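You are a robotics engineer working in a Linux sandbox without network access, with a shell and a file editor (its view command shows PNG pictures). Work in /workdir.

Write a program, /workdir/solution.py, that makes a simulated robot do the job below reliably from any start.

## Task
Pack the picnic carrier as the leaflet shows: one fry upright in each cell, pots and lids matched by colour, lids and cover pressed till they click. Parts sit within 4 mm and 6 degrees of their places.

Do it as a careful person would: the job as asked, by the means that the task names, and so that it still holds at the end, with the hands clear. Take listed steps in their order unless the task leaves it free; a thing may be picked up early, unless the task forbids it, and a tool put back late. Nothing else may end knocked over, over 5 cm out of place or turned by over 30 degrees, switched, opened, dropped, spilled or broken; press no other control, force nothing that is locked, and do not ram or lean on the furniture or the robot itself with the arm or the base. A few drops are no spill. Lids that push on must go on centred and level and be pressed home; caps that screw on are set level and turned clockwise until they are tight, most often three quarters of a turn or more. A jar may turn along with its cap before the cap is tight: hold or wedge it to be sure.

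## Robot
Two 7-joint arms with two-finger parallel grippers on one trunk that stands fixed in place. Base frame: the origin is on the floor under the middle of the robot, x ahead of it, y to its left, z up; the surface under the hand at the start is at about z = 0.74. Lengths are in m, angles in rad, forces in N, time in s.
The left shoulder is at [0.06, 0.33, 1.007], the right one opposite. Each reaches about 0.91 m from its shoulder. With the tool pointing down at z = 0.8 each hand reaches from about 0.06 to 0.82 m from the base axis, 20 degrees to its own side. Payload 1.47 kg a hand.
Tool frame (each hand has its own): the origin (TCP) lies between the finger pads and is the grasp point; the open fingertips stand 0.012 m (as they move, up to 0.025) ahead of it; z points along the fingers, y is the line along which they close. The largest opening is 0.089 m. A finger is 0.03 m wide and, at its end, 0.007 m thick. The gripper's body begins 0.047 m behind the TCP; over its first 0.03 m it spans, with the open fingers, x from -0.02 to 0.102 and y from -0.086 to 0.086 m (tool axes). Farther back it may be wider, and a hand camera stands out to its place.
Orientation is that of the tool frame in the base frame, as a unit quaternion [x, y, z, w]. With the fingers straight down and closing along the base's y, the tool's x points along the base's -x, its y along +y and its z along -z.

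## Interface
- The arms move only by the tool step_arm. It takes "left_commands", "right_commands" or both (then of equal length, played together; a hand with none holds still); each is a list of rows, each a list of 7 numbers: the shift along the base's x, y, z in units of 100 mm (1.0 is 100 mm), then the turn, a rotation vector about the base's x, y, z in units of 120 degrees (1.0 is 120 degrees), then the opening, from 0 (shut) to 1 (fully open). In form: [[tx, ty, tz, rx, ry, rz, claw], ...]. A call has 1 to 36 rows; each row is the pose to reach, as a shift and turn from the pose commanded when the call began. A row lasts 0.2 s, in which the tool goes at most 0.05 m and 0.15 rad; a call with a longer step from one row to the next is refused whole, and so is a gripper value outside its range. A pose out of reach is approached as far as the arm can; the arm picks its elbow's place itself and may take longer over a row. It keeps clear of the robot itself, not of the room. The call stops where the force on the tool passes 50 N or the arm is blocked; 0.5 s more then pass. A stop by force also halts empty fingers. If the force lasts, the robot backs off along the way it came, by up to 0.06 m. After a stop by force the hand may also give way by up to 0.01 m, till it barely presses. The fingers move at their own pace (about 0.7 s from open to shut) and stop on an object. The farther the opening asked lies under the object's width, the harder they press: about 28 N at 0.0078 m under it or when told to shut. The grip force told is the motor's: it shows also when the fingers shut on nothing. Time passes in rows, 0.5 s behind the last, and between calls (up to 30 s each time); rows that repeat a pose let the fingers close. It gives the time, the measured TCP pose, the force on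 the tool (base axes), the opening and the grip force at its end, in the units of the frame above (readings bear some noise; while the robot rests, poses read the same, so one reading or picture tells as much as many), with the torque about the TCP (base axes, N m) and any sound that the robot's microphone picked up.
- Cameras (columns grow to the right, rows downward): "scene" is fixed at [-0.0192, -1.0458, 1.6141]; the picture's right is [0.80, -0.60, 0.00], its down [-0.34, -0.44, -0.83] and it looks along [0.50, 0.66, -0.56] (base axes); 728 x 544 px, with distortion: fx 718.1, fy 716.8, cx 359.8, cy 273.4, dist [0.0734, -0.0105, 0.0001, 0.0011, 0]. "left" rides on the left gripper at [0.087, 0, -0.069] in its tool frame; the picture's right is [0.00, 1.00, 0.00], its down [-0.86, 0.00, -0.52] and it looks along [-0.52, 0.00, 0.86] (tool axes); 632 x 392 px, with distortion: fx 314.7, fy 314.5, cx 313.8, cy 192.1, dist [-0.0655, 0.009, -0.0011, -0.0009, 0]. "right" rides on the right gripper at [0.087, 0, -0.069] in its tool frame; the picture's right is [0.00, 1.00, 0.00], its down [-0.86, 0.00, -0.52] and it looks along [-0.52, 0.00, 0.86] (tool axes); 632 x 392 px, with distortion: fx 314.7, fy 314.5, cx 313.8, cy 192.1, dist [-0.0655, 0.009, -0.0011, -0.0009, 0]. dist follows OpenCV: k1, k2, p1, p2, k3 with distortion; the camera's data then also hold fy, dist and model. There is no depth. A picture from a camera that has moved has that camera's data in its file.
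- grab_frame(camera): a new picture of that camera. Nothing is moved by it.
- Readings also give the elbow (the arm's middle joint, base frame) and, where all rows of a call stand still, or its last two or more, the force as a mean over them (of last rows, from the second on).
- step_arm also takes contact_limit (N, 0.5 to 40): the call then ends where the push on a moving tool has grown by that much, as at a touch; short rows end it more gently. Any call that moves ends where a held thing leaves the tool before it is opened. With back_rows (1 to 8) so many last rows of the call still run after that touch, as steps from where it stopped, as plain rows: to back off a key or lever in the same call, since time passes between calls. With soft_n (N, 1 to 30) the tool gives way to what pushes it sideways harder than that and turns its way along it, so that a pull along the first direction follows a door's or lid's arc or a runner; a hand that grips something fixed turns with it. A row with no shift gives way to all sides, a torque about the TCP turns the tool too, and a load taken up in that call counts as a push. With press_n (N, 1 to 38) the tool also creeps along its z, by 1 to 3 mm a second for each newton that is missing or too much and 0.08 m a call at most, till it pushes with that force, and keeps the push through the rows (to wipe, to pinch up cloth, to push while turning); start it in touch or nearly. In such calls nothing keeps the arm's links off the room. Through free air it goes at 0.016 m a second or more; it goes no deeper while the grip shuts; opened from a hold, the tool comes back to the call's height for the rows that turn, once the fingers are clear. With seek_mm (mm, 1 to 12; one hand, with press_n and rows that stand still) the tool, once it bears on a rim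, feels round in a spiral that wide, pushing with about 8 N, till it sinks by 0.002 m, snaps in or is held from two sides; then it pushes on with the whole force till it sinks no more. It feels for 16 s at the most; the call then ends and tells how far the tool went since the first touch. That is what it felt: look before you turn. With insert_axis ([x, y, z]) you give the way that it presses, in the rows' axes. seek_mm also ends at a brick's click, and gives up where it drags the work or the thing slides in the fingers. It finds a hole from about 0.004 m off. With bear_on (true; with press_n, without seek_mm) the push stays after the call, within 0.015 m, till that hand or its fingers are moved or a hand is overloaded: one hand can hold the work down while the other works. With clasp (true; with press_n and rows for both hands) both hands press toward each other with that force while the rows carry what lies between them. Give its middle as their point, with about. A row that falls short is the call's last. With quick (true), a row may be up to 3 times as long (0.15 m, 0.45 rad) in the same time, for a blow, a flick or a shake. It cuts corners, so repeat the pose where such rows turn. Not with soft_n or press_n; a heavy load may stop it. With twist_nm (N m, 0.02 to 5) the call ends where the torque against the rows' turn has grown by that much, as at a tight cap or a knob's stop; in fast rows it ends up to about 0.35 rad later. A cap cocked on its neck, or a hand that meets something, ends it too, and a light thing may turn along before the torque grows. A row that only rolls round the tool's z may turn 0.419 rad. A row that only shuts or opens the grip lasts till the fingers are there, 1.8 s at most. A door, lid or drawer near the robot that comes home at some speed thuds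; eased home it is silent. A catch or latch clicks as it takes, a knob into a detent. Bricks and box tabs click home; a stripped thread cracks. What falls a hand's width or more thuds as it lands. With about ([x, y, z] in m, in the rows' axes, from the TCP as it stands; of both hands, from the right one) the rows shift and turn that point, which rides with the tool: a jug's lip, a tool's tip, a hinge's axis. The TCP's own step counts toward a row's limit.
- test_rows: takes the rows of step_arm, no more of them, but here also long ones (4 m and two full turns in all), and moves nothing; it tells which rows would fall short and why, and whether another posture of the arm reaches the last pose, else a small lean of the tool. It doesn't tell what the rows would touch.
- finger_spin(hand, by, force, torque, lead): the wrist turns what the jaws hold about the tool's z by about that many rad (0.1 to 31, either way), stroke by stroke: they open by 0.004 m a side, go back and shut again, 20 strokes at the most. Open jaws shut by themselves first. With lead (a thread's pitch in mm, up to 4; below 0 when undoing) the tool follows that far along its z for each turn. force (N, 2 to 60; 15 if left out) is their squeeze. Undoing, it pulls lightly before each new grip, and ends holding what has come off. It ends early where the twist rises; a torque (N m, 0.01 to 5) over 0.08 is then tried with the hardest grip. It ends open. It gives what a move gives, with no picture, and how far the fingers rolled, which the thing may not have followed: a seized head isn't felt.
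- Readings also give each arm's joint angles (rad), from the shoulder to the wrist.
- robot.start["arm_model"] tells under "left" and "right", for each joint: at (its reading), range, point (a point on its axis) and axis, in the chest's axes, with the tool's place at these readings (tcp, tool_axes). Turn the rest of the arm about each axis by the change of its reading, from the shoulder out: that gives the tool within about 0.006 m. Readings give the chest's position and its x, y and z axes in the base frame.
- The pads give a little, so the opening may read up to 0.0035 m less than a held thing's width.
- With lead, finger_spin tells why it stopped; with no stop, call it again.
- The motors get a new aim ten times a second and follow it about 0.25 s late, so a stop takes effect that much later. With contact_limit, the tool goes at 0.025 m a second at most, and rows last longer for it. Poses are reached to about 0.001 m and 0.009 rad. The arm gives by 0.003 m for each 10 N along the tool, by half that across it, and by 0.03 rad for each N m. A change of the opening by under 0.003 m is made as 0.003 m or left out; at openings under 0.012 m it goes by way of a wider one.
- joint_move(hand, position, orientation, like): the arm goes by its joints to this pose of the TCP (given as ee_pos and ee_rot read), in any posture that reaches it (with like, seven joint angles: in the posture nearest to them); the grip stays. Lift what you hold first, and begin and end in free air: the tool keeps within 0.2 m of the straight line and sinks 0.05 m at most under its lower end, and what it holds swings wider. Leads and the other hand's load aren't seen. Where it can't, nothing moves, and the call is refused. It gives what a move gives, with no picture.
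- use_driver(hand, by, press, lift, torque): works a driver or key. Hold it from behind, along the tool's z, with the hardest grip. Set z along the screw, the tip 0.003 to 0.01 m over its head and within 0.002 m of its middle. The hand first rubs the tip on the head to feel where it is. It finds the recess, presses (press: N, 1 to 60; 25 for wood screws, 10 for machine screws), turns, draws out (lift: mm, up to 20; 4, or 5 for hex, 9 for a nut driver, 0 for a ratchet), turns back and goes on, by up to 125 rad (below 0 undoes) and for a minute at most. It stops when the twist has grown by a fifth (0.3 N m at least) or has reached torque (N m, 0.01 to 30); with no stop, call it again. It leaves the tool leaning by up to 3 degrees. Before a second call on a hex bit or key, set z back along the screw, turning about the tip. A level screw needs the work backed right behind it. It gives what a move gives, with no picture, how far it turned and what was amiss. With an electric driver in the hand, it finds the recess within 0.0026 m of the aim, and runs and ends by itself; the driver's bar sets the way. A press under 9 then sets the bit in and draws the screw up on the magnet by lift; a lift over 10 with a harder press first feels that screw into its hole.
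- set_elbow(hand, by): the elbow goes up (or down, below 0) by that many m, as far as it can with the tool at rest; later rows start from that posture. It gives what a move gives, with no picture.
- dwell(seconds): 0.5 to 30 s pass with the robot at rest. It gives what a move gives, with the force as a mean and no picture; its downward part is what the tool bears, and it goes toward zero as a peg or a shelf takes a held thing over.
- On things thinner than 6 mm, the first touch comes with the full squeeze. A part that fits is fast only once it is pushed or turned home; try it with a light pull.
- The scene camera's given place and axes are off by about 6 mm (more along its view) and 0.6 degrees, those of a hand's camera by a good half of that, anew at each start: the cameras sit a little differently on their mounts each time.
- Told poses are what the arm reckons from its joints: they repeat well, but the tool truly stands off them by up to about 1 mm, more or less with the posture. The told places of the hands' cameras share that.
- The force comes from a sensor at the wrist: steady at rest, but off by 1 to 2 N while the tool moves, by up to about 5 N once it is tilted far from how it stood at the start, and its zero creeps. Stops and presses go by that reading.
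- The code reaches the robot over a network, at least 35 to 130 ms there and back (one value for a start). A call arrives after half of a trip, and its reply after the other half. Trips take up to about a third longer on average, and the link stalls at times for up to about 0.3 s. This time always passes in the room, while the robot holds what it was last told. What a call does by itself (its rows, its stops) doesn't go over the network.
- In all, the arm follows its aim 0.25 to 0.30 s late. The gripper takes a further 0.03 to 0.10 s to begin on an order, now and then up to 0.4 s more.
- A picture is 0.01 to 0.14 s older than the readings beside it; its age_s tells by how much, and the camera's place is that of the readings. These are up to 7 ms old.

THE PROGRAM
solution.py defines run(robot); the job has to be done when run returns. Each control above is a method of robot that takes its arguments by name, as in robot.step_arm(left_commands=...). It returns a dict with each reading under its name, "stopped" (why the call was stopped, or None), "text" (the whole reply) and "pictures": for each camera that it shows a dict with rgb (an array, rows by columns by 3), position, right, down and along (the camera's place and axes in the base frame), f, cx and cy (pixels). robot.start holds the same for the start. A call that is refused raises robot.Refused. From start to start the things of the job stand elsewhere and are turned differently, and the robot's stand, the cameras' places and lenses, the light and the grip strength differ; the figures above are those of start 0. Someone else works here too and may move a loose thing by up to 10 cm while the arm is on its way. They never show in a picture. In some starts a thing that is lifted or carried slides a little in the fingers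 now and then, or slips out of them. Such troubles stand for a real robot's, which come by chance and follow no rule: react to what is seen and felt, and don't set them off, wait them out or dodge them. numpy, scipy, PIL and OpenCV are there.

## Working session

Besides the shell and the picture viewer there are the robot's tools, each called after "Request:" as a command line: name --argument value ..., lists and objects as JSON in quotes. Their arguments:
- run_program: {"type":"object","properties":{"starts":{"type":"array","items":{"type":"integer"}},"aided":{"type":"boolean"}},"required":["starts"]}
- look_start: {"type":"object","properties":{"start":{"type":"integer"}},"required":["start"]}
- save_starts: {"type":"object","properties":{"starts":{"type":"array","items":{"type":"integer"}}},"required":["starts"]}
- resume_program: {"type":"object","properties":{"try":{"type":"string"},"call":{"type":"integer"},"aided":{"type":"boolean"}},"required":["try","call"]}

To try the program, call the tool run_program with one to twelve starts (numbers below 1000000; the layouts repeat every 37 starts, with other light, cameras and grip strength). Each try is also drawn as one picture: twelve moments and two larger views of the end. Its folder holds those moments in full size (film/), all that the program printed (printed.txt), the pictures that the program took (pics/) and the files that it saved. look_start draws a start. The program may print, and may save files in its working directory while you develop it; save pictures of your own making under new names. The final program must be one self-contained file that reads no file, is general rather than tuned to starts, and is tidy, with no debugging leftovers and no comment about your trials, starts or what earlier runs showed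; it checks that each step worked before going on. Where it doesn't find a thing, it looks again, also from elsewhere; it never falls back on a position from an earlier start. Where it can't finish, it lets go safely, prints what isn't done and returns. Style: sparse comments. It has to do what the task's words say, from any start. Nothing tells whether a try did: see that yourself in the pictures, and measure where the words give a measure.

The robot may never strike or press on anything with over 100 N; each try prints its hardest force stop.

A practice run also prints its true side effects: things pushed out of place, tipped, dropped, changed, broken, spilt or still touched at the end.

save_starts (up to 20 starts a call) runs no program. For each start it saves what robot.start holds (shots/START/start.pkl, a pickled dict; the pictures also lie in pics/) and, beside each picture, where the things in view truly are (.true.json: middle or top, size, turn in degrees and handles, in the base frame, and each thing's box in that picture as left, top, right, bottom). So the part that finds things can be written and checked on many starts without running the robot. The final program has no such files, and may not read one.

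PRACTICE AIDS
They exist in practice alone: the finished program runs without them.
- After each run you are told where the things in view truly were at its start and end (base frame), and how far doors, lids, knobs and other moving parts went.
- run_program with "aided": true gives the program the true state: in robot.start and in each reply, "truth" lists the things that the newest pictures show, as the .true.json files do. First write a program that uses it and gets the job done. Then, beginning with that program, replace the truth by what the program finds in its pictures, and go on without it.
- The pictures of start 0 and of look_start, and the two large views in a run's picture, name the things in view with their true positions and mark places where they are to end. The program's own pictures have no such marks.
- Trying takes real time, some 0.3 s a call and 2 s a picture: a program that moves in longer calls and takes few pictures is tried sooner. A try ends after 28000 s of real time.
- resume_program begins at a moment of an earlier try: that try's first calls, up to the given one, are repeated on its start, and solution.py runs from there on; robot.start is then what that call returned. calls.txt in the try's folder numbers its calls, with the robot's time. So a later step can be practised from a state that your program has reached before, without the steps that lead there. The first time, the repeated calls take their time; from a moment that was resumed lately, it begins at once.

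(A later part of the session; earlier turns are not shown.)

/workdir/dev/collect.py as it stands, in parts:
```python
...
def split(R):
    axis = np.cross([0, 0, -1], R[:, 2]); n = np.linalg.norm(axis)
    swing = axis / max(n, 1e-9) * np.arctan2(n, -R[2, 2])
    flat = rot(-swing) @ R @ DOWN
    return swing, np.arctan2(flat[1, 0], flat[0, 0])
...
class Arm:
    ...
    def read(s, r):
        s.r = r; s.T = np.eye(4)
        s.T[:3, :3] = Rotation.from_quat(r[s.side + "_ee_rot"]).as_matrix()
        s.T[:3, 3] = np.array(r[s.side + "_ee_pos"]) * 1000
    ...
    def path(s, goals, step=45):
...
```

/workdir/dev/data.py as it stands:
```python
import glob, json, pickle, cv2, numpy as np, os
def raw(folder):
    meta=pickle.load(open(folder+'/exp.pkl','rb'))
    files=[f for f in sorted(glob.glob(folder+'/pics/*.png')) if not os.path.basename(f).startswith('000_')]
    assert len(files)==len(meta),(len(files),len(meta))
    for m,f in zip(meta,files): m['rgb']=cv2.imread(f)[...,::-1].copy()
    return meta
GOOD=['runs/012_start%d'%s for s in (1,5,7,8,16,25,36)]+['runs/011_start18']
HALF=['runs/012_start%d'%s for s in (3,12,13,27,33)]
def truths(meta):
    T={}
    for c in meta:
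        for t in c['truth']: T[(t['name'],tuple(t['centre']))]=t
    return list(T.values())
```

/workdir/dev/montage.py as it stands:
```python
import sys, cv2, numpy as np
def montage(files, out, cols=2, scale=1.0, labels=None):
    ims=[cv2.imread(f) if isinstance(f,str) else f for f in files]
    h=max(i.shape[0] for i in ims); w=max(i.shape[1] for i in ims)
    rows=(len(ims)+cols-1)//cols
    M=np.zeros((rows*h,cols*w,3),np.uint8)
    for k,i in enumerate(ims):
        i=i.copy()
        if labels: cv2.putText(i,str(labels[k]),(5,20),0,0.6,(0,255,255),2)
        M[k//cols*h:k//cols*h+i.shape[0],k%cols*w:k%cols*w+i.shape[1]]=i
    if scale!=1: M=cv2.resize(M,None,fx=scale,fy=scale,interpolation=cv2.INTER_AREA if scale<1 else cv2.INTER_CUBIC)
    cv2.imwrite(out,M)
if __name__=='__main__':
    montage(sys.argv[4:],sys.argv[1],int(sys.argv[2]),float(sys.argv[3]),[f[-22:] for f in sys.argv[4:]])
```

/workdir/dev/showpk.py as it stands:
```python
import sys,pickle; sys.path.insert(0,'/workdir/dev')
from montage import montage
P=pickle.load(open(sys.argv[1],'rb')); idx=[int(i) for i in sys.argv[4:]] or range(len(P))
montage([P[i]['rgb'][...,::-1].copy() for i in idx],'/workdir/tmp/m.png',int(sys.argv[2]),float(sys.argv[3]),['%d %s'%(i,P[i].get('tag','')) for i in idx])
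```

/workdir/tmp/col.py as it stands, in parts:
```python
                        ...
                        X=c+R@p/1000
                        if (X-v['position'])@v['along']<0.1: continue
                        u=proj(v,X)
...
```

```bash
cd /workdir; cat > src/10_geometry.py <<'E'
"""Pack the picnic carrier. Lengths are in mm; poses are 4x4 matrices in the robot's base frame."""
from functools import lru_cache
from itertools import product

import cv2
import numpy as np
from numpy.linalg import inv, norm
from scipy.ndimage import gaussian_filter1d, maximum_filter1d
from scipy.spatial.transform import Rotation

TABLE = 740.5
SPAN = 88.9


class Trouble(Exception):
    """A step did not work out."""


# ---------------------------------------------------------------- geometry

def rot(vector):
    return Rotation.from_rotvec(vector).as_matrix()


def rotvec(R):
    return Rotation.from_matrix(R[:3, :3]).as_rotvec()


def pose(x=0.0, y=0.0, z=0.0, yaw=0.0, pitch=0.0, roll=0.0):
    T = np.eye(4)
    T[:3, :3] = Rotation.from_euler("ZYX", [yaw, pitch, roll], degrees=True).as_matrix()
    T[:3, 3] = x, y, z
    return T


def apply(T, points):
    return np.asarray(points, float) @ T[:3, :3].T + T[:3, 3]


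def shifted(T, x=0.0, y=0.0, z=0.0):
    T = T.copy()
    T[:3, 3] += x, y, z
    return T


def twisted(T, twist, about):
    """T shifted by twist[:3] and turned by twist[3:] about a point."""
    M = np.eye(4)
    M[:3, :3] = rot(twist[3:])
    M[:3, 3] = about + twist[:3] - M[:3, :3] @ about
    return M @ T


def angle(a, b):
    return np.degrees(np.arccos(np.clip(a @ b, -1, 1)))


def block(hx, hy, z0, z1, x=0.0, y=0.0, r=0.0):
    return x, y, hx, hy, z0, z1, r


def drum(r, z0, z1, x=0.0, y=0.0):
    return block(r, r, z0, z1, x, y, r)


def frame(hx, hy, wall, z0, z1):
    w = wall / 2
    return [b for s in (-1, 1) for b in (block(w, hy, z0, z1, x=s * (hx - w)), block(hx, w, z0, z1, y=s * (hy - w)))]


def outline(hx, hy, z, x=0.0, y=0.0, r=0.0):
    """Closed polyline of a level rectangle with rounded corners."""
    arc = np.linspace(0, np.pi / 2, 1 if r == 0 else 4 if r < 12 else 11)
    points = [(x + sx * (hx - r) + r * np.cos(a), y + sy * (hy - r) + r * np.sin(a), z)
              for k, (sx, sy) in enumerate(((1, 1), (-1, 1), (-1, -1), (1, -1))) for a in arc + k * np.pi / 2]
    return np.array(points + points[:1])


def circle(r, z, x=0.0, y=0.0):
    return outline(r, r, z, x, y, r)


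def posts(hx, hy, z0, z1):
    return [np.array([(x, y, z0), (x, y, z1)]) for x in (-hx, hx) for y in (-hy, hy)]


def lathe(*profile):
    return np.vstack([circle(r, z) for r, z in profile])


def pillow(hx, hy, z0, z1, r):
    """Vertices of a box with rounded edges."""
    steps = [(r * (1 - np.sin(a)), r * (1 - np.cos(a))) for a in (0.15, 0.8, np.pi / 2)]
    return np.vstack([outline(hx - i, hy - i, z, r=r - i) for i, d in steps for z in (z0 + d, z1 - d)])


def pieces(line, step):
    """Middles and directions of the short pieces of a polyline."""
    out = []
    for a, b in zip(line[:-1], line[1:]):
        length = norm(b - a)
        if length > 0.01:
            n = int(length / step) + 1
            out += [[*(a + (b - a) * (k + 0.5) / n), *((b - a) / length)] for k in range(n)]
    return np.array(out)


def lattice(xs, ys, zs):
    return np.array(list(product(xs, ys, zs)), float)


SIDES = np.array([(np.cos(a), np.sin(a), 0) for a in np.arange(16) * np.pi / 8 + 1e-6])
PLANES = np.vstack([SIDES, (1e-6, 0, 1), (1e-6, 0, -1)])


class Shape:
    """A rigid thing: its solids, the edges that show, and where it has which colour."""

    def __init__(self, solids, paint, lines=(), hull=None, clear=(), rests=((0, 0),), spin=180, step=5.0):
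        self.solids = [*solids, *clear]
        self.colour = next(iter(paint))
        self.paint, self.hull, self.spin, self.step = paint, hull, spin, step
        self.rests = [pose(pitch=pitch, roll=roll) for pitch, roll in rests]
        self.prisms = [np.vstack([outline(hx, hy, z, x, y, r) for z in (z0, z1)]) for x, y, hx, hy, z0, z1, r in self.solids]
        self.corners = np.vstack(self.prisms)
        self.centre = (self.corners.max(0) + self.corners.min(0)) / 2
        self.half = self.corners.max(0) - self.centre
        self.radius = norm(self.corners - self.centre, axis=1).max()
        self.bounds = np.array([(prism @ PLANES.T).max(0) - 0.35 - 0.02 * solid[6] for prism, solid in zip(self.prisms, solids)])
        lines = [line if isinstance(line, tuple) else (line, self.colour) for line in lines]
        marks = [(pieces(np.array(line, float), max(3.0, self.radius / 16)), colour) for line, colour in lines]
        self.lines = np.vstack([np.zeros((0, 6))] + [m for m, _ in marks])
        self.line_colours = np.array([colour for m, colour in marks for _ in m], "U8")

    def hides(self, T, points, eye):
        """Which points the shape at T hides from the eye."""
        out = np.zeros(len(points), bool)
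        back = inv(T)
        start, ray = apply(back, points), apply(back, eye) - apply(back, points)
        ray /= norm(ray, axis=1)[:, None]
        along = np.maximum(((self.centre - start) * ray).sum(1), 0)
        near = norm(start + ray * along[:, None] - self.centre, axis=1) < self.radius
        rate = (ray[near] @ PLANES.T)[:, None]
        t = (self.bounds - (start[near] @ PLANES.T)[:, None]) / rate
        enter, leave = np.where(rate < 0, t, 0.3).max(2), np.where(rate > 0, t, 1e9).min(2)
        out[near] = (enter < leave).any(1)
        return out

    def resting(self, T, floor):
        return shifted(T, z=floor - apply(T, self.corners)[:, 2].min())

    def twins(self, step=15):
        """Own turns after which the shape looks the same."""
        return [pose(yaw=a) for a in range(0, 360, self.spin or step)]


RINGS = {"white": -55, "purple": 0, "yellow": 55}
LYING = ((0, 0), (0, 90), (0, 180))


def base_shape():
    rings = [(x, 37) for x in RINGS.values()]
    solids = [block(89.8, 70.8, 0, 6), *frame(91, 72, 8, 4, 15.8), *frame(84.3, 65.3, 2, 6, 28),
              block(82, 1.4, 6, 25.5, y=9.6), block(1.4, 36, 6, 25.5, 23.6, -27), block(29, 1.4, 6, 25.5, 53, -16.5),
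              drum(22, 6, 24, 53.6, -40.6), *(drum(25.6, 6, 22, x, y) for x, y in rings)]
    lines = [outline(89.9, 70.9, 0), outline(91, 72, 15.8), outline(82.3, 63.3, 28), circle(22, 24, 53.6, -40.6),
             *((circle(25.6, 22, x, 37), colour) for colour, x in RINGS.items())]
    for s in (-1.4, 1.4):
        lines += [[(-82, 9.6 + s, 25.5), (82, 9.6 + s, 25.5)], [(23.6 + s, -63, 25.5), (23.6 + s, 8, 25.5)],
                  [(26, -16.5 + s, 25.5), (82, -16.5 + s, 25.5)]]
    paint = {"teal": pieces(outline(84, 65, 16), 16)[:, :3]}
    paint.update({colour: circle(23.5, 21, x, 37)[:-1:4] for colour, x in RINGS.items() if colour != "white"})
    return Shape(solids, paint, lines, spin=360, step=9)


def pot_shape(colour):
    profile = (19, 0), (19.8, 2), (21.3, 33), (21.9, 39), (21, 42)
    return Shape([drum(19.5, 0, 20), drum(21.4, 20, 41.5)], {colour: lathe((19.5, 41), (17, 24), (16, 8))[::5]},
                 [circle(18.4, 42)], lathe(*profile), rests=LYING, spin=0)


def lid_shape(colour):
    profile = (25.3, 0.5), (25.3, 10.5), (24.4, 12)
    return Shape([drum(25.3, 0, 11.6)], {colour: lathe((22, 11), (12, 11))[::5]}, [circle(24.4, 12)], lathe(*profile),
                 rests=((0, 0), (0, 180)), spin=0)


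def divider_shape(half, slots, mouth):
    lines = [[(x + s, y, mouth), (x + s, y, 25)] for x in slots for s in (-1.7, 1.7) for y in (-1.5, 1.5)]
    lines += [[(-half, y, 50), (half, y, 50)] for y in (-1.5, 1.5)]
    return Shape([block(half, 1.5, 0, 50)], {"white": lattice(np.linspace(4 - half, half - 4, 6), [0], [5, 18, 32, 46])},
                 lines, lattice([-half, half], [-1.5, 1.5], [0, 50]), rests=((0, 90),), step=4)


BASE = base_shape()
POTS = {colour: pot_shape(colour) for colour in RINGS}
LIDS = {colour: lid_shape(colour) for colour in RINGS}
LONG = divider_shape(47.5, (-16.5, 16.5), 48)
SHORT = divider_shape(31, (0,), 2)
SHAKER = Shape([drum(17, 0, 66)], {"green": lathe((14, 62), (7, 65))[::6], "beige": lathe((12, 12))[::6]},
               [circle(17, 52)], lathe((16.5, 0), (17, 1), (17, 64.5), (16, 66)), rests=LYING, spin=0, step=4)
ICE = Shape([block(27, 10, 0, 62, r=4)], {"blue": lattice([-22, 0, 22], [-6, 6], [6, 31, 56])},
            hull=pillow(27, 10, 0, 62, 4), rests=((0, 0), (0, 90), (90, 0)), step=4)
HOLDER = Shape([block(50, 33.5, 0, 3), *frame(51, 34.5, 2.6, 1, 50)],
               {"red": lattice([-47, -16, 16, 47], [-31, 31], [5, 46])},
               [outline(51, 34.5, 50), outline(48.8, 32.3, 50), outline(50.6, 34.1, 1), *posts(51, 34.5, 4, 50)],
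               rests=((0, 0), (0, 90), (90, 0), (0, 180)), step=6)
FRY = Shape([block(10.2, 9.6, 0, 76, r=3)], {"gold": lattice([-6, 6], [-6, 6], [5, 27, 49, 71])},
            hull=pillow(10.2, 9.6, 0, 76, 3), rests=((0, 90), (0, 0)), spin=90, step=4)
COVER = Shape([block(38.4, 7.5, 82, 104.5, r=2), *frame(89.1, 70.1, 3.1, 0, 11.5)],
              {"teal": np.vstack([lattice(np.linspace(-33, 33, 8), [-4, 4], [97]), pieces(outline(88, 69, 6), 30)[:, :3]])},
              [outline(hx, hx - 19, z) for hx in (89.1, 86) for z in (0, 11.5)], pillow(38.4, 7.5, 82.5, 104.5, 2.5),
              clear=[block(88.7, 69.7, 0, 81.7)], step=5)
RACK = Shape([block(42, 59, 0, 17.5)], {"wood": lattice([-36, 0, 36], [-53, -25, -12, 12, 25, 53], [15])},
             [outline(42, 59, 17.5), outline(42, 59, 0)], step=6)
TRAY = Shape([block(98, 70, 0, 12), *frame(105, 76, 6, 0, 16)], {"steel": pieces(outline(96, 68, 12), 22)[:, :3]},
             [outline(105, 76, 16, r=16)], step=10)
LEAFLET = Shape([block(1, 200, 0, 283)], {"white": lattice([0], np.linspace(-192, 192, 14), [8])},
                [[(0, -200, 283), (0, -200, 0), (0, 200, 0), (0, 200, 283)]], rests=((30, 0),), spin=360, step=12)


def tip_depth(opening):
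    return np.interp(opening, [0, 22, 49, 70, 89], [24.5, 25, 23, 18.5, 12])


def gripper(opening):
    """Convex pieces of the hand in its tool frame, each between two rectangles (x0, x1, y0, y1, z); fingers first."""
    h, tip = opening / 2, tip_depth(opening)
    y, z = (np.interp(opening, [0, 22, 49, 89], v) for v in ([49, 60, 69, 83], [-38, -43, -50, -70]))
    finger = [((-15, 15, h, h + 6.5, tip), (-15, 15, h, h + 6.5, tip - 12)),
              ((-15, 15, h, h + 12, tip - 12), (-15, 15, h, h + 12, tip - 38)),
              ((-15, 15, h, h + 16, tip - 38), (-11, 11, h * 0.5 + 5, y, min(z, tip - 55)))]
    finger += [tuple((x0, x1, -y1, -y0, z) for x0, x1, y0, y1, z in piece) for piece in finger]
    return finger + [((-11, 11, -y, y, min(z, -47)), (-11, 11, -y, y, z - 22)),
                     ((-24, 30, -51, 51, -47), (-37, 37, -45, 45, -150)),
                     ((-57, -30, -16, 16, -78), (-57, -30, -16, 16, -118)),
                     ((90, 100, -16, 16, -62), (72, 113, -16, 16, -82)),
                     ((72, 113, -16, 16, -82), (30, 60, -16, 16, -150)),
                     ((-42, 42, -42, 42, -150), (-48, 48, -48, 48, -260))]


def skin(piece, spacing):
    """Points on the surface of a piece of the hand."""
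    (a, b), size = np.array(piece, float), np.abs(np.diff(piece[0][:4]))[::2]
    counts = [int(s / spacing) + 2 for s in (*size, abs(a[4] - b[4]))]
    grid = lattice(*(np.linspace(0, 1, n) for n in counts))
    u, v, w = grid[((grid == 0) | (grid == 1)).any(1)].T
    x0, x1, y0, y1, z = (a + (b - a) * w[:, None]).T
    return np.c_[x0 + (x1 - x0) * u, y0 + (y1 - y0) * v, z]


E
cat > src/20_vision.py <<'E'
# ---------------------------------------------------------------- vision

# hue, its tolerance, least and greatest saturation; all against the table's colour
COLOURS = {"red": (2, 16, 0.35, 9), "wood": (54, 9, 0.24, 0.58), "gold": (65, 11, 0.3, 0.7), "yellow": (77, 9, 0.48, 9),
           "beige": (73, 10, 0.22, 0.52), "green": (139, 16, 0.28, 9), "teal": (187, 16, 0.15, 9),
           "steel": (223, 16, 0.12, 0.44), "blue": (223, 15, 0.44, 9), "purple": (302, 22, 0.2, 9)}
RANDOM = np.random.default_rng(1)


def ramp(value, low, high):
    return np.clip((value - low) / (high - low), 0, 1)


class View:
    """An undistorted picture of a hand's camera."""

    def __init__(self, picture, arm):
        self.arm, self.tool, self.opening = arm, arm.T.copy(), arm.width
        self.K = np.array([[picture["f"], 0, picture["cx"]], [0, picture["fy"], picture["cy"]], [0, 0, 1]])
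        self.size = picture["rgb"].shape[1::-1]
        maps = cv2.initUndistortRectifyMap(self.K, np.array(picture["dist"], float), None, self.K, self.size, cv2.CV_32F)
        self.rgb = cv2.remap(picture["rgb"], *maps, cv2.INTER_CUBIC, borderMode=cv2.BORDER_REPLICATE)
        u, _, v = np.linalg.svd(np.array([picture["right"], picture["down"], picture["along"]], float).T)
        self.told = pose(*np.array(picture["position"]) * 1000)
        self.told[:3, :3] = u @ v
        self.cache = {}

    @property
    def T(self):
        return self.told @ self.arm.mount

    def project(self, points):
        q = apply(inv(self.T), points) @ self.K.T
        return q[..., :2] / np.maximum(q[..., 2:], 1.0)

    def scale(self, point):
        """Pixels per mm at a point."""
        return self.K[0, 0] / max(apply(inv(self.T), point)[2], 30)

    def lookup(self, image, uv):
        u, v = (np.clip(uv[..., k] + 0.5, 0, self.size[k] - 1).astype(np.int32) for k in (0, 1))
        return image[v, u]

    def sees(self, uv):
        if "free" not in self.cache:
            free = np.zeros(self.size[::-1], np.uint8)
            free[4:-4, 4:-4] = 1
            for piece in gripper(self.opening)[:6]:
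                hull = cv2.convexHull(self.project(apply(self.tool, skin(piece, 999))).astype(np.int32))
                cv2.fillConvexPoly(free, hull, 0)
                cv2.polylines(free, [hull], True, 0, 7)
            self.cache["free"] = free > 0
        return self.lookup(self.cache["free"], uv)

    def colour(self, name, blur=0):
        """How well each pixel agrees with a named colour, from 0 to 255."""
        if (name, blur) not in self.cache:
            self.cache[name, blur] = cv2.blur(self.colour(name), (2 * blur + 1,) * 2) if blur else self.classify(name)
        return self.cache[name, blur]

    def classify(self, name):
        if "tone" not in self.cache:
            r, g, b = cv2.split(np.log((cv2.GaussianBlur(self.rgb, (0, 0), 0.8) + np.float32(8)) / (self.arm.grey + 8)))
            self.cache["tone"] = np.array([*cv2.cartToPolar(r - g, g - b, angleInDegrees=True), (r + g + b) / 3], np.float16)
        saturation, hue, light = self.cache["tone"].astype(np.float32)
        if name == "white":
            match = ramp(saturation, 0.24, 0.12) * ramp(light, -0.25, 0.3)
        elif name == "table":
            match = ramp(saturation, 0.2, 0.12) * ramp(light, -0.75, -0.55)
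        else:
            middle, width, low, high = COLOURS[name]
            match = (ramp(abs((hue - middle + 180) % 360 - 180), 1.4 * width, 0.7 * width)
                     * ramp(saturation, 0.7 * low, 1.1 * low) * ramp(saturation, 1.15 * high, 0.9 * high))
        return (match * 255).astype(np.uint8)

    def visible(self, points, things):
        seen = self.sees(self.project(points))
        for shape, T in things:
            if seen.any():
                seen[seen] = ~shape.hides(T, points[seen], self.T[:3, 3])
        return seen

    def edges(self, shape, T, others):
        """Visible edge points of a shape with their picture normals, colours, and whether they bound it."""
        points, along = apply(T, shape.lines[:, :3]), shape.lines[:, 3:] @ T[:3, :3].T
        colours, outer = shape.line_colours, np.zeros(len(points), bool)
        if shape.hull is not None:
            cloud = apply(T, shape.hull)
            uv = self.project(cloud)
            order = cv2.convexHull(uv.astype(np.float32), returnPoints=False)[:, 0]
            order = np.r_[order, order[0]]
            way = np.r_[0, np.cumsum(norm(np.diff(uv[order], axis=0), axis=1))]
            count = int(np.clip(way[-1] / 4, 24, 110))
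            at = (np.arange(count) + 0.5) / count * way[-1]
            rim, ahead = (np.array([np.interp(at + d, way, c) for c in cloud[order].T]).T for d in (0, 0.05))
            points, along = np.vstack([points, rim]), np.vstack([along, (ahead - rim) / norm(ahead - rim + 1e-9, axis=1)[:, None]])
            colours, outer = np.r_[colours, [shape.colour] * count], np.r_[outer, np.ones(count, bool)]
        tangent = self.project(points + 0.1 * along) - self.project(points)
        length = norm(tangent, axis=1)
        seen = self.visible(points, others) & (length > 0.015 * self.scale(T[:3, 3]))
        if (seen & ~outer).any():
            seen[seen & ~outer] = ~shape.hides(T, points[seen & ~outer], self.T[:3, 3])
        normals = tangent[seen, ::-1] * (1, -1) / length[seen, None]
        return points[seen], normals, colours[seen], outer[seen]


class Trace:
    """The picture's profiles across the edges that a shape at T would show."""

    def __init__(self, view, shape, T, others, reach):
        self.view = view
        self.points, normals, colours, outer = view.edges(shape, T, others)
        self.offsets = np.arange(-2 * reach, 2 * reach + 1) / 2
        self.count = len(self.points)
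        if not self.count:
            return
        uv = view.project(self.points)
        line = uv[:, None] + (np.arange(-2 * reach - 4, 2 * reach + 5) / 2)[:, None] * normals[:, None]
        sideways = normals[:, None, ::-1] * (1.5, -1.5)
        soft = view.rgb.astype(np.float32)
        profile = sum(cv2.remap(soft, (line + k * sideways).astype(np.float32), None, cv2.INTER_CUBIC,
                                borderMode=cv2.BORDER_REPLICATE) for k in (-1, 0, 1)) / 3
        self.slope = norm(gaussian_filter1d(profile, 1.4, axis=1, order=1), axis=2)[:, 4:-4] * 2
        contrast = self.slope / (profile.mean(2)[:, 4:-4] + 40)
        match = np.zeros(line.shape[:2])
        for name in set(colours):
            own = colours == name
            names = shape.paint if shape is SHAKER else [name]
            match[own] = np.max([view.lookup(view.colour(n), line[own]) for n in names], 0) / 255
        inside, outside = match[:, :-8], match[:, 8:]
        tint = np.where(outer[:, None], 0.35 * inside + 0.65 * ramp(inside - outside, 0, 0.4), np.maximum(inside, outside))
        crest = ramp(self.slope / (maximum_filter1d(self.slope, 5, axis=1) + 1e-6), 0.6, 1)
        self.evidence = crest * contrast ** 2 / (contrast ** 2 + 0.04 ** 2) * (0.45 + 0.55 * tint) * view.sees(line[:, 4:-4])
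        local = apply(inv(view.T), self.points)
        flat = normals * np.diag(view.K)[:2]
        self.gain = (np.c_[flat, -(flat * local[:, :2]).sum(1) / local[:, 2]] / local[:, 2:]) @ view.T[:3, :3].T

    def jacobian(self, about):
        """Pixels along the normals for each unit of a twist about a point."""
        return np.c_[self.gain, np.cross(self.points - about, self.gain)]

    def peaks(self):
        """Offsets of the likeliest edges and their weights."""
        s = self.slope
        merit = self.evidence[:, 1:-1] * (s[:, 1:-1] >= s[:, :-2]) * (s[:, 1:-1] > s[:, 2:])
        merit = merit * np.sqrt(s[:, 1:-1]) * np.exp(-(self.offsets[1:-1] / self.offsets[-1]) ** 2)
        i, j = np.arange(self.count), merit.argmax(1) + 1
        bend = np.minimum(s[i, j - 1] - 2 * s[i, j] + s[i, j + 1], -1e-6)
        return self.offsets[j] + 0.25 * (s[i, j - 1] - s[i, j + 1]) / bend, self.evidence[i, j] * (merit.max(1) > 0)

    def support(self):
        middle = len(self.offsets) // 2
        return self.evidence[:, middle - 1:middle + 2].max(1)


def traces(shape, T, views, others, reach):
    centre = apply(T, shape.centre)
    found = [Trace(v, shape, T, others, int(min(45, 2 + reach * v.scale(centre)))) for v in views]
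    return [t for t in found if t.count > 5]


def freedom(shift, turn, axes=np.eye(3)):
    """Twists, as columns, that span how far a pose may be off: mm and degrees along the given axes."""
    return np.kron(np.eye(2), axes[:3, :3]) * np.r_[np.broadcast_to(shift, 3), np.radians(np.broadcast_to(turn, 3))]


def sweep(shape, T, views, others, spread):
    """Try many poses within the spread and return the one whose edges the pictures bear out best."""
    centre = apply(T, shape.centre)
    reach = 1.3 * (norm(spread[:3], 2) + 0.7 * shape.radius * norm(spread[3:], 2))
    found = traces(shape, T, views, others, reach)
    best = np.zeros(6)
    rates = [t.jacobian(centre) @ spread for t in found]
    for size in (1, 0.4, 0.15) if found else ():
        tries = np.vstack([best, best + RANDOM.uniform(-size, size, (400, 6))])
        merit = 0
        for t, rate in zip(found, rates):
            slop = max(size * np.sqrt((rate ** 2).sum(1).mean()) / 3, 0.7)
            smooth = gaussian_filter1d(maximum_filter1d(t.evidence, 2 * int(slop / 2) + 1, axis=1), slop, axis=1)
            index = np.clip((rate @ tries.T - t.offsets[0]) * 2 + 0.5, 0, len(t.offsets) - 1).astype(int)
            merit = merit + np.take_along_axis(smooth, index, 1).sum(0)
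        best = tries[np.argmax(merit * (1 - 0.015 * (tries ** 2).sum(1)))]
    return twisted(T, spread @ best, centre)


def solve(rows, offsets, weights, prior):
    """Robust least squares for unknowns in units of their spread, which stand at prior."""
    step = np.zeros(len(prior))
    for scale in (3, 1.5, 0.8, 0.5, 0.5):
        w = weights / (1 + ((offsets - rows @ step) / scale) ** 2)
        step = np.linalg.solve((rows.T * w) @ rows + 4 * np.eye(len(prior)), (rows.T * w) @ offsets - 4 * prior)
    return step


def fit(shape, T, views, others, spread):
    """The pose near T that fits the pictures, and how well it does, from 0 to 1."""
    size = 1.0
    while size > 0.15:
        T = sweep(shape, T, views, others, spread * size)
        size *= 0.4
    moved = np.zeros(6)
    for _ in range(2):
        centre = apply(T, shape.centre)
        found = traces(shape, T, views, others, 0)
        if not found:
            return T, 0.0
        offsets, weights = np.hstack([t.peaks() for t in found])
        step = solve(np.vstack([t.jacobian(centre) for t in found]) @ spread, offsets, weights, moved)
        T, moved = twisted(T, spread @ step, centre), moved + step
    return T, quality(shape, T, views, others)


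def quality(shape, T, views, others):
    found = traces(shape, T, views, others, 0)
    support = np.hstack([[0] * 4] + [t.support() for t in found]).mean()
    agree = []
    for name, points in shape.paint.items():
        points = apply(T, points)
        seen = np.hstack([v.lookup(v.colour(name, 1), v.project(points[v.visible(points, others)])) for v in views])
        if len(seen):
            agree += [seen.mean() / 255] * (2 if name == shape.colour else 1)
    return support * ramp(np.mean(agree or [0]), 0, 0.5)


def hunches(shape, views, cells, stances, count):
    """Poses over the cells, in the given stances, at which the colours suggest the shape."""
    def agreement(name, points):
        total, seen = 0.0, 0.0
        for view in views:
            uv = view.project(points)
            sees = view.sees(uv)
            total = total + (view.lookup(view.colour(name, blur[view]), uv) * sees).sum(-1) / 255
            seen = seen + sees.sum(-1)
        return total / (seen + 0.1 * points.shape[-2])

    blur = {v: int(np.clip(0.5 * shape.step * v.scale([*cells.mean(0)[:2], TABLE]), 1, 8)) for v in views}
    found = []
    for stance in stances:
        centre = apply(stance, shape.centre)
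        stance = shifted(stance, -centre[0], -centre[1])
        for T in turns(shape, stance):
            paint = {name: apply(T, points) for name, points in shape.paint.items()}
            main = paint[shape.colour]
            near = cells[agreement(shape.colour, cells[:, None] + main[::len(main) // 3]) > 0.3]
            if not len(near):
                continue
            reach = (shape.half / (abs(SIDES @ T[:3, :3]) + 1e-6)).min(1) + 1.5 * shape.step
            around = SIDES * reach[:, None] + (0, 0, main[:, 2].mean())
            score = np.mean([agreement(name, near[:, None] + p) for name, p in paint.items()], 0)
            score -= 0.6 * agreement(shape.colour, near[:, None] + around)
            found += [(score[i], shifted(T, *near[i])) for i in np.argsort(-score)[:12 * count]]
    best = []
    for _, T in sorted(found, key=lambda f: -f[0]):
        if len(best) < count and all(apart(shape, T, other) > 3 * shape.step for other in best):
            best.append(T)
    return best


def turns(shape, stance):
    upright = abs(stance[2, 2]) > 0.99
    if shape is LEAFLET:
        yaws = np.arange(-24, 25, 4)
    elif upright and not shape.spin:
        yaws = [0]
    else:
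        full = shape.spin if upright else 180 if shape in (FRY, ICE) else 360
        yaws = np.linspace(0, full, int(np.radians(full) * shape.radius / shape.step / 2) + 1, endpoint=False)
    return [pose(yaw=yaw) @ stance for yaw in yaws]


def apart(shape, A, B):
    """Roughly how far the farthest point of a shape lies between two poses that may differ by its symmetry."""
    def turn(k):
        return norm(A[:3, k] - B[:3, k]), norm(A[:3, k] + B[:3, k])

    tilt = min(turn(2)) if shape in (FRY, ICE) else turn(2)[0]
    spin = 0 if shape.spin < 180 else min(turn(0)) if shape.spin == 180 else turn(0)[0]
    return norm(apply(A, shape.centre) - apply(B, shape.centre)) + max(tilt, spin) * shape.radius


def best_views(shape, T, views, count=3):
    def merit(view):
        return view.sees(view.project(apply(T, shape.corners))).mean() ** 2 * view.scale(apply(T, shape.centre)) ** 0.5

    return sorted(views, key=merit, reverse=True)[:count]


def search(shape, views, others, area, stances, count=4, loose=False):
    """Fitted poses of a shape in an area (x0, x1, y0, y1) with their qualities, the best first."""
    cells = lattice(np.arange(*area[:2], shape.step), np.arange(*area[2:], shape.step), [0])
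    slop = 1.6 * shape.step
    turn = np.degrees(slop / shape.radius)
    spread = freedom(slop, 2 * turn) if loose else freedom((slop, slop, 1), (0, 0, turn))
    found = [fit(shape, T, best_views(shape, T, views), others, spread) for T in hunches(shape, views, cells, stances, count)]
    return sorted(found, key=lambda f: -f[1])


def table_grey(views):
    pixels = np.vstack([v.rgb[:240:4, ::4].reshape(-1, 3) for v in views]).astype(np.float32)
    plain = (pixels.min(1) > 50) & (pixels.max(1) < 1.5 * pixels.min(1)) & (pixels[:, 0] > 0.85 * pixels[:, 2])
    return np.median(pixels[plain], 0)


def calibrate(arm, views, T, others):
    """Find how the camera sits on its mount from several views of the base; returns the base's pose and quality."""
    own = [fit(BASE, T, [v], others, freedom((10, 10, 7), (0, 0, 3)))[0] for v in views]
    spread, play, total = freedom((20, 20, 2), (0.3, 0.3, 5)), freedom(10, 1.2), np.zeros(12)
    for _ in range(4):
        rows, offsets, weights, centre = [], [], [], apply(T, BASE.centre)
        for view, at in zip(views, own):
            for t in traces(BASE, at, [view], others, 0):
                offset, weight = t.peaks()
                common = apply(T @ inv(at), t.points)
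                offsets.append(offset - ((common - t.points) * t.gain).sum(1))
                weights.append(weight)
                rows.append(np.c_[t.jacobian(centre) @ spread,
                                  -t.jacobian(view.T[:3, 3]) @ np.kron(np.eye(2), view.T[:3, :3]) @ play])
        if not rows:
            return T, 0.0
        step = solve(np.vstack(rows), np.hstack(offsets), np.hstack(weights), total)
        total += step
        T = twisted(T, spread @ step[:6], centre)
        arm.mount = twisted(arm.mount, np.kron(np.eye(2), arm.mount[:3, :3]) @ play @ step[6:], arm.mount[:3, 3])
        own = [T] * len(views)
    for view in views:
        view.cache.clear()
    return T, min(quality(BASE, T, [v], others) for v in views)


E
cat > dev/build.py <<'E'
import glob
open('/workdir/tmp/lib.py','w').write(''.join(open(f).read() for f in sorted(glob.glob('/workdir/src/*.py'))).rstrip()+'\n')
E
cat > dev/off.py <<'E'
import sys,time; sys.path[:0]=['/workdir/dev','/workdir/tmp']
import build
from lib import *
from data import *
from montage import montage
class FakeArm:
    def __init__(s,side): s.side=side; s.mount=np.eye(4); s.grey=None
def load(folder):
    M=raw(folder); arms={k:FakeArm(k) for k in('left','right')}; V=[]
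    for c in M:
        if folder in HALF and c['side']=='left': continue
        a=arms[c['side']]; a.T=c['T']; a.width=c['opening']; v=View(c,a); v.tag=c['tag']; V.append(v)
    for a in arms.values():
        vs=[v for v in V if v.arm is a and v.tag=='survey']
        if vs: a.grey=table_grey(vs)
    return V,arms,truths(M)
def show(T): return '(%.1f %.1f %.1f yaw %.1f tilt %.1f)'%(*T[:3,3],np.degrees(np.arctan2(T[1,0],T[0,0])),angle(T[:3,2],np.array([0,0,1.])))
def draw(v,things,others=(),crop=True,size=300):
    uv=np.vstack([np.zeros((0,2))]+[v.project(v.edges(s,T,others)[0]) for s,T in things])
    if crop:
        al=np.vstack([v.project(apply(T,s.corners)) for s,T in things]); c=(al.max(0)+al.min(0))/2; h=np.ptp(al,axis=0).max()/2*1.15+6; k=size/(2*h); o=c-h; W=H=size
    else: k=size/632; o=np.zeros(2); W,H=size,int(392*k)
    im=cv2.warpAffine(v.rgb[...,::-1].copy(),np.array([[k,0,-o[0]*k],[0,k,-o[1]*k]]),(W,H),flags=cv2.INTER_CUBIC); im=np.clip(im*1.2,0,255).astype(np.uint8)
    for p in (uv-o)*k: cv2.circle(im,tuple((p*16).astype(int).tolist()),16,(255,0,255),-1,cv2.LINE_AA,4)
    return im
E
cat > tmp/t1.py <<'E'
import sys; sys.path.insert(0,'dev')
from off import *
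AREA=(300,950,-650,650)
for f in GOOD:
    V,arms,TR=load(f); S=[v for v in V if v.tag=='survey']
    t=time.time(); r=search(BASE,S,[],AREA,[BASE.resting(np.eye(4),TABLE)]); t=time.time()-t
    b=[x for x in TR if x['name']=='carrier base'][0]
    print(f,b['centre'],b['yaw'],show(r[0][0]),[round(q,2) for _,q in r],'%.1fs'%t)
    for a in arms.values():
        t=time.time(); T,q=calibrate(a,[v for v in V if v.arm is a and v.tag=='cal'],r[0][0],[])
        print('   ',a.side,show(T),round(q,2),a.mount[:3,3].round(1),(rotvec(a.mount)*1000).round(1),'%.1fs'%(time.time()-t))
E
python tmp/t1.py
```

```text
runs/012_start1 [0.533, -0.048, 0.754] -98.0 (530.2 -47.7 740.6 yaw -97.9 tilt 0.0) [np.float64(0.74), np.float64(0.74), np.float64(0.74), np.float64(0.41)] 4.9s
    left (533.7 -48.0 739.8 yaw -98.0 tilt 0.0) 0.92 [-1.6 -1.5 -9.3] [-7.5  4.1  2.2] 0.9s
    right (531.5 -49.8 741.4 yaw -98.1 tilt 0.1) 0.91 [ 0.6 -3.3  0.3] [-4.9  2.4  1.8] 1.1s
runs/012_start5 [0.523, 0.013, 0.754] 19.0 (520.7 14.7 741.6 yaw 18.9 tilt 0.0) [np.float64(0.74), np.float64(0.73), np.float64(0.61), np.float64(0.5)] 4.3s
    left (523.0 12.1 739.9 yaw 18.8 tilt 0.0) 0.9 [ 3.2 -2.5  0.4] [ 2.4 -1.8  1.6] 0.8s
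    right (522.2 14.4 741.7 yaw 18.7 tilt 0.1) 0.91 [4.9 4.  1.4] [-4.8  4.7 -3. ] 0.7s
runs/012_start7 [0.698, -0.093, 0.754] -85.0 (695.3 -91.2 740.0 yaw -84.5 tilt 0.0) [np.float64(0.92), np.float64(0.91), np.float64(0.91), np.float64(0.29)] 4.5s
    left (698.2 -93.8 740.1 yaw -84.7 tilt 0.1) 0.93 [-0.9  0.4 -0.8] [8.5 6.3 4.7] 0.7s
    right (696.1 -94.2 741.1 yaw -84.8 tilt 0.1) 0.91 [ 1.3 -2.5 -0.6] [-3.6  2.6  5.6] 0.7s
runs/012_start8 [0.605, 0.095, 0.754] 12.0 (602.6 97.5 740.7 yaw 12.5 tilt 0.0) [np.float64(0.76), np.float64(0.74), np.float64(0.52), np.float64(0.38)] 5.1s
    left (604.4 95.0 740.2 yaw 12.2 tilt 0.1) 0.89 [ 0.5 -0.7  2.8] [1.6 2.6 4.7] 0.7s
    right (603.7 96.8 741.4 yaw 11.9 tilt 0.0) 0.89 [1.3 0.2 6.2] [ 3.1  5.5 -0.3] 0.8s
runs/012_start16 [0.59, 0.091, 0.754] -83.0 (589.2 91.1 740.2 yaw -83.2 tilt 0.0) [np.float64(0.81), np.float64(0.81), np.float64(0.79), np.float64(0.42)] 4.4s
    left (590.4 89.4 740.2 yaw -82.7 tilt 0.1) 0.94 [ 2.  -1.2  0.7] [ 0.2 -0.1 -6.9] 0.7s
    right (588.6 93.0 740.4 yaw -82.9 tilt 0.1) 0.92 [-0.4 -2.2 -4.7] [ 3.6  1.9 -2.5] 0.7s
runs/012_start25 [0.517, -0.104, 0.754] -33.0 (519.0 -104.7 738.8 yaw -33.4 tilt 0.0) [np.float64(0.75), np.float64(0.75), np.float64(0.53), np.float64(0.39)] 4.1s
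    left (515.2 -105.3 738.4 yaw -33.1 tilt 0.1) 0.92 [ 1.9 -7.3 -1.9] [-3.6 -1.6  1.6] 0.6s
    right (517.3 -102.1 741.2 yaw -33.3 tilt 0.1) 0.94 [-0.7  0.1 -0.6] [-4.6 -2.5 -1.1] 0.6s
runs/012_start36 [0.654, 0.01, 0.754] -82.0 (647.9 9.5 739.2 yaw -81.3 tilt 0.0) [np.float64(0.68), np.float64(0.64), np.float64(0.43), np.float64(0.36)] 4.4s
    left (653.6 10.4 741.3 yaw -81.3 tilt 0.1) 0.91 [-1.2 -4.1 -3.5] [3.2 2.6 0.3] 0.7s
    right (655.1 8.9 741.5 yaw -82.1 tilt 0.1) 0.94 [ 3.6  4.  -3.5] [ 2.  -1.4  3.8] 0.7s
runs/011_start18 [0.733, -0.097, 0.754] 161.0 (734.8 -99.6 740.1 yaw 160.7 tilt 0.0) [np.float64(0.67), np.float64(0.66), np.float64(0.66), np.float64(0.41)] 4.9s
    left (732.8 -98.7 739.7 yaw 160.6 tilt 0.2) 0.83 [-0.7  0.7  0.1] [-2.4 -2.4  1.6] 0.7s
    right (731.8 -97.3 740.6 yaw 160.9 tilt 0.0) 0.91 [-1.1  3.1  4. ] [-5.   0.8  0.4] 0.7s
```

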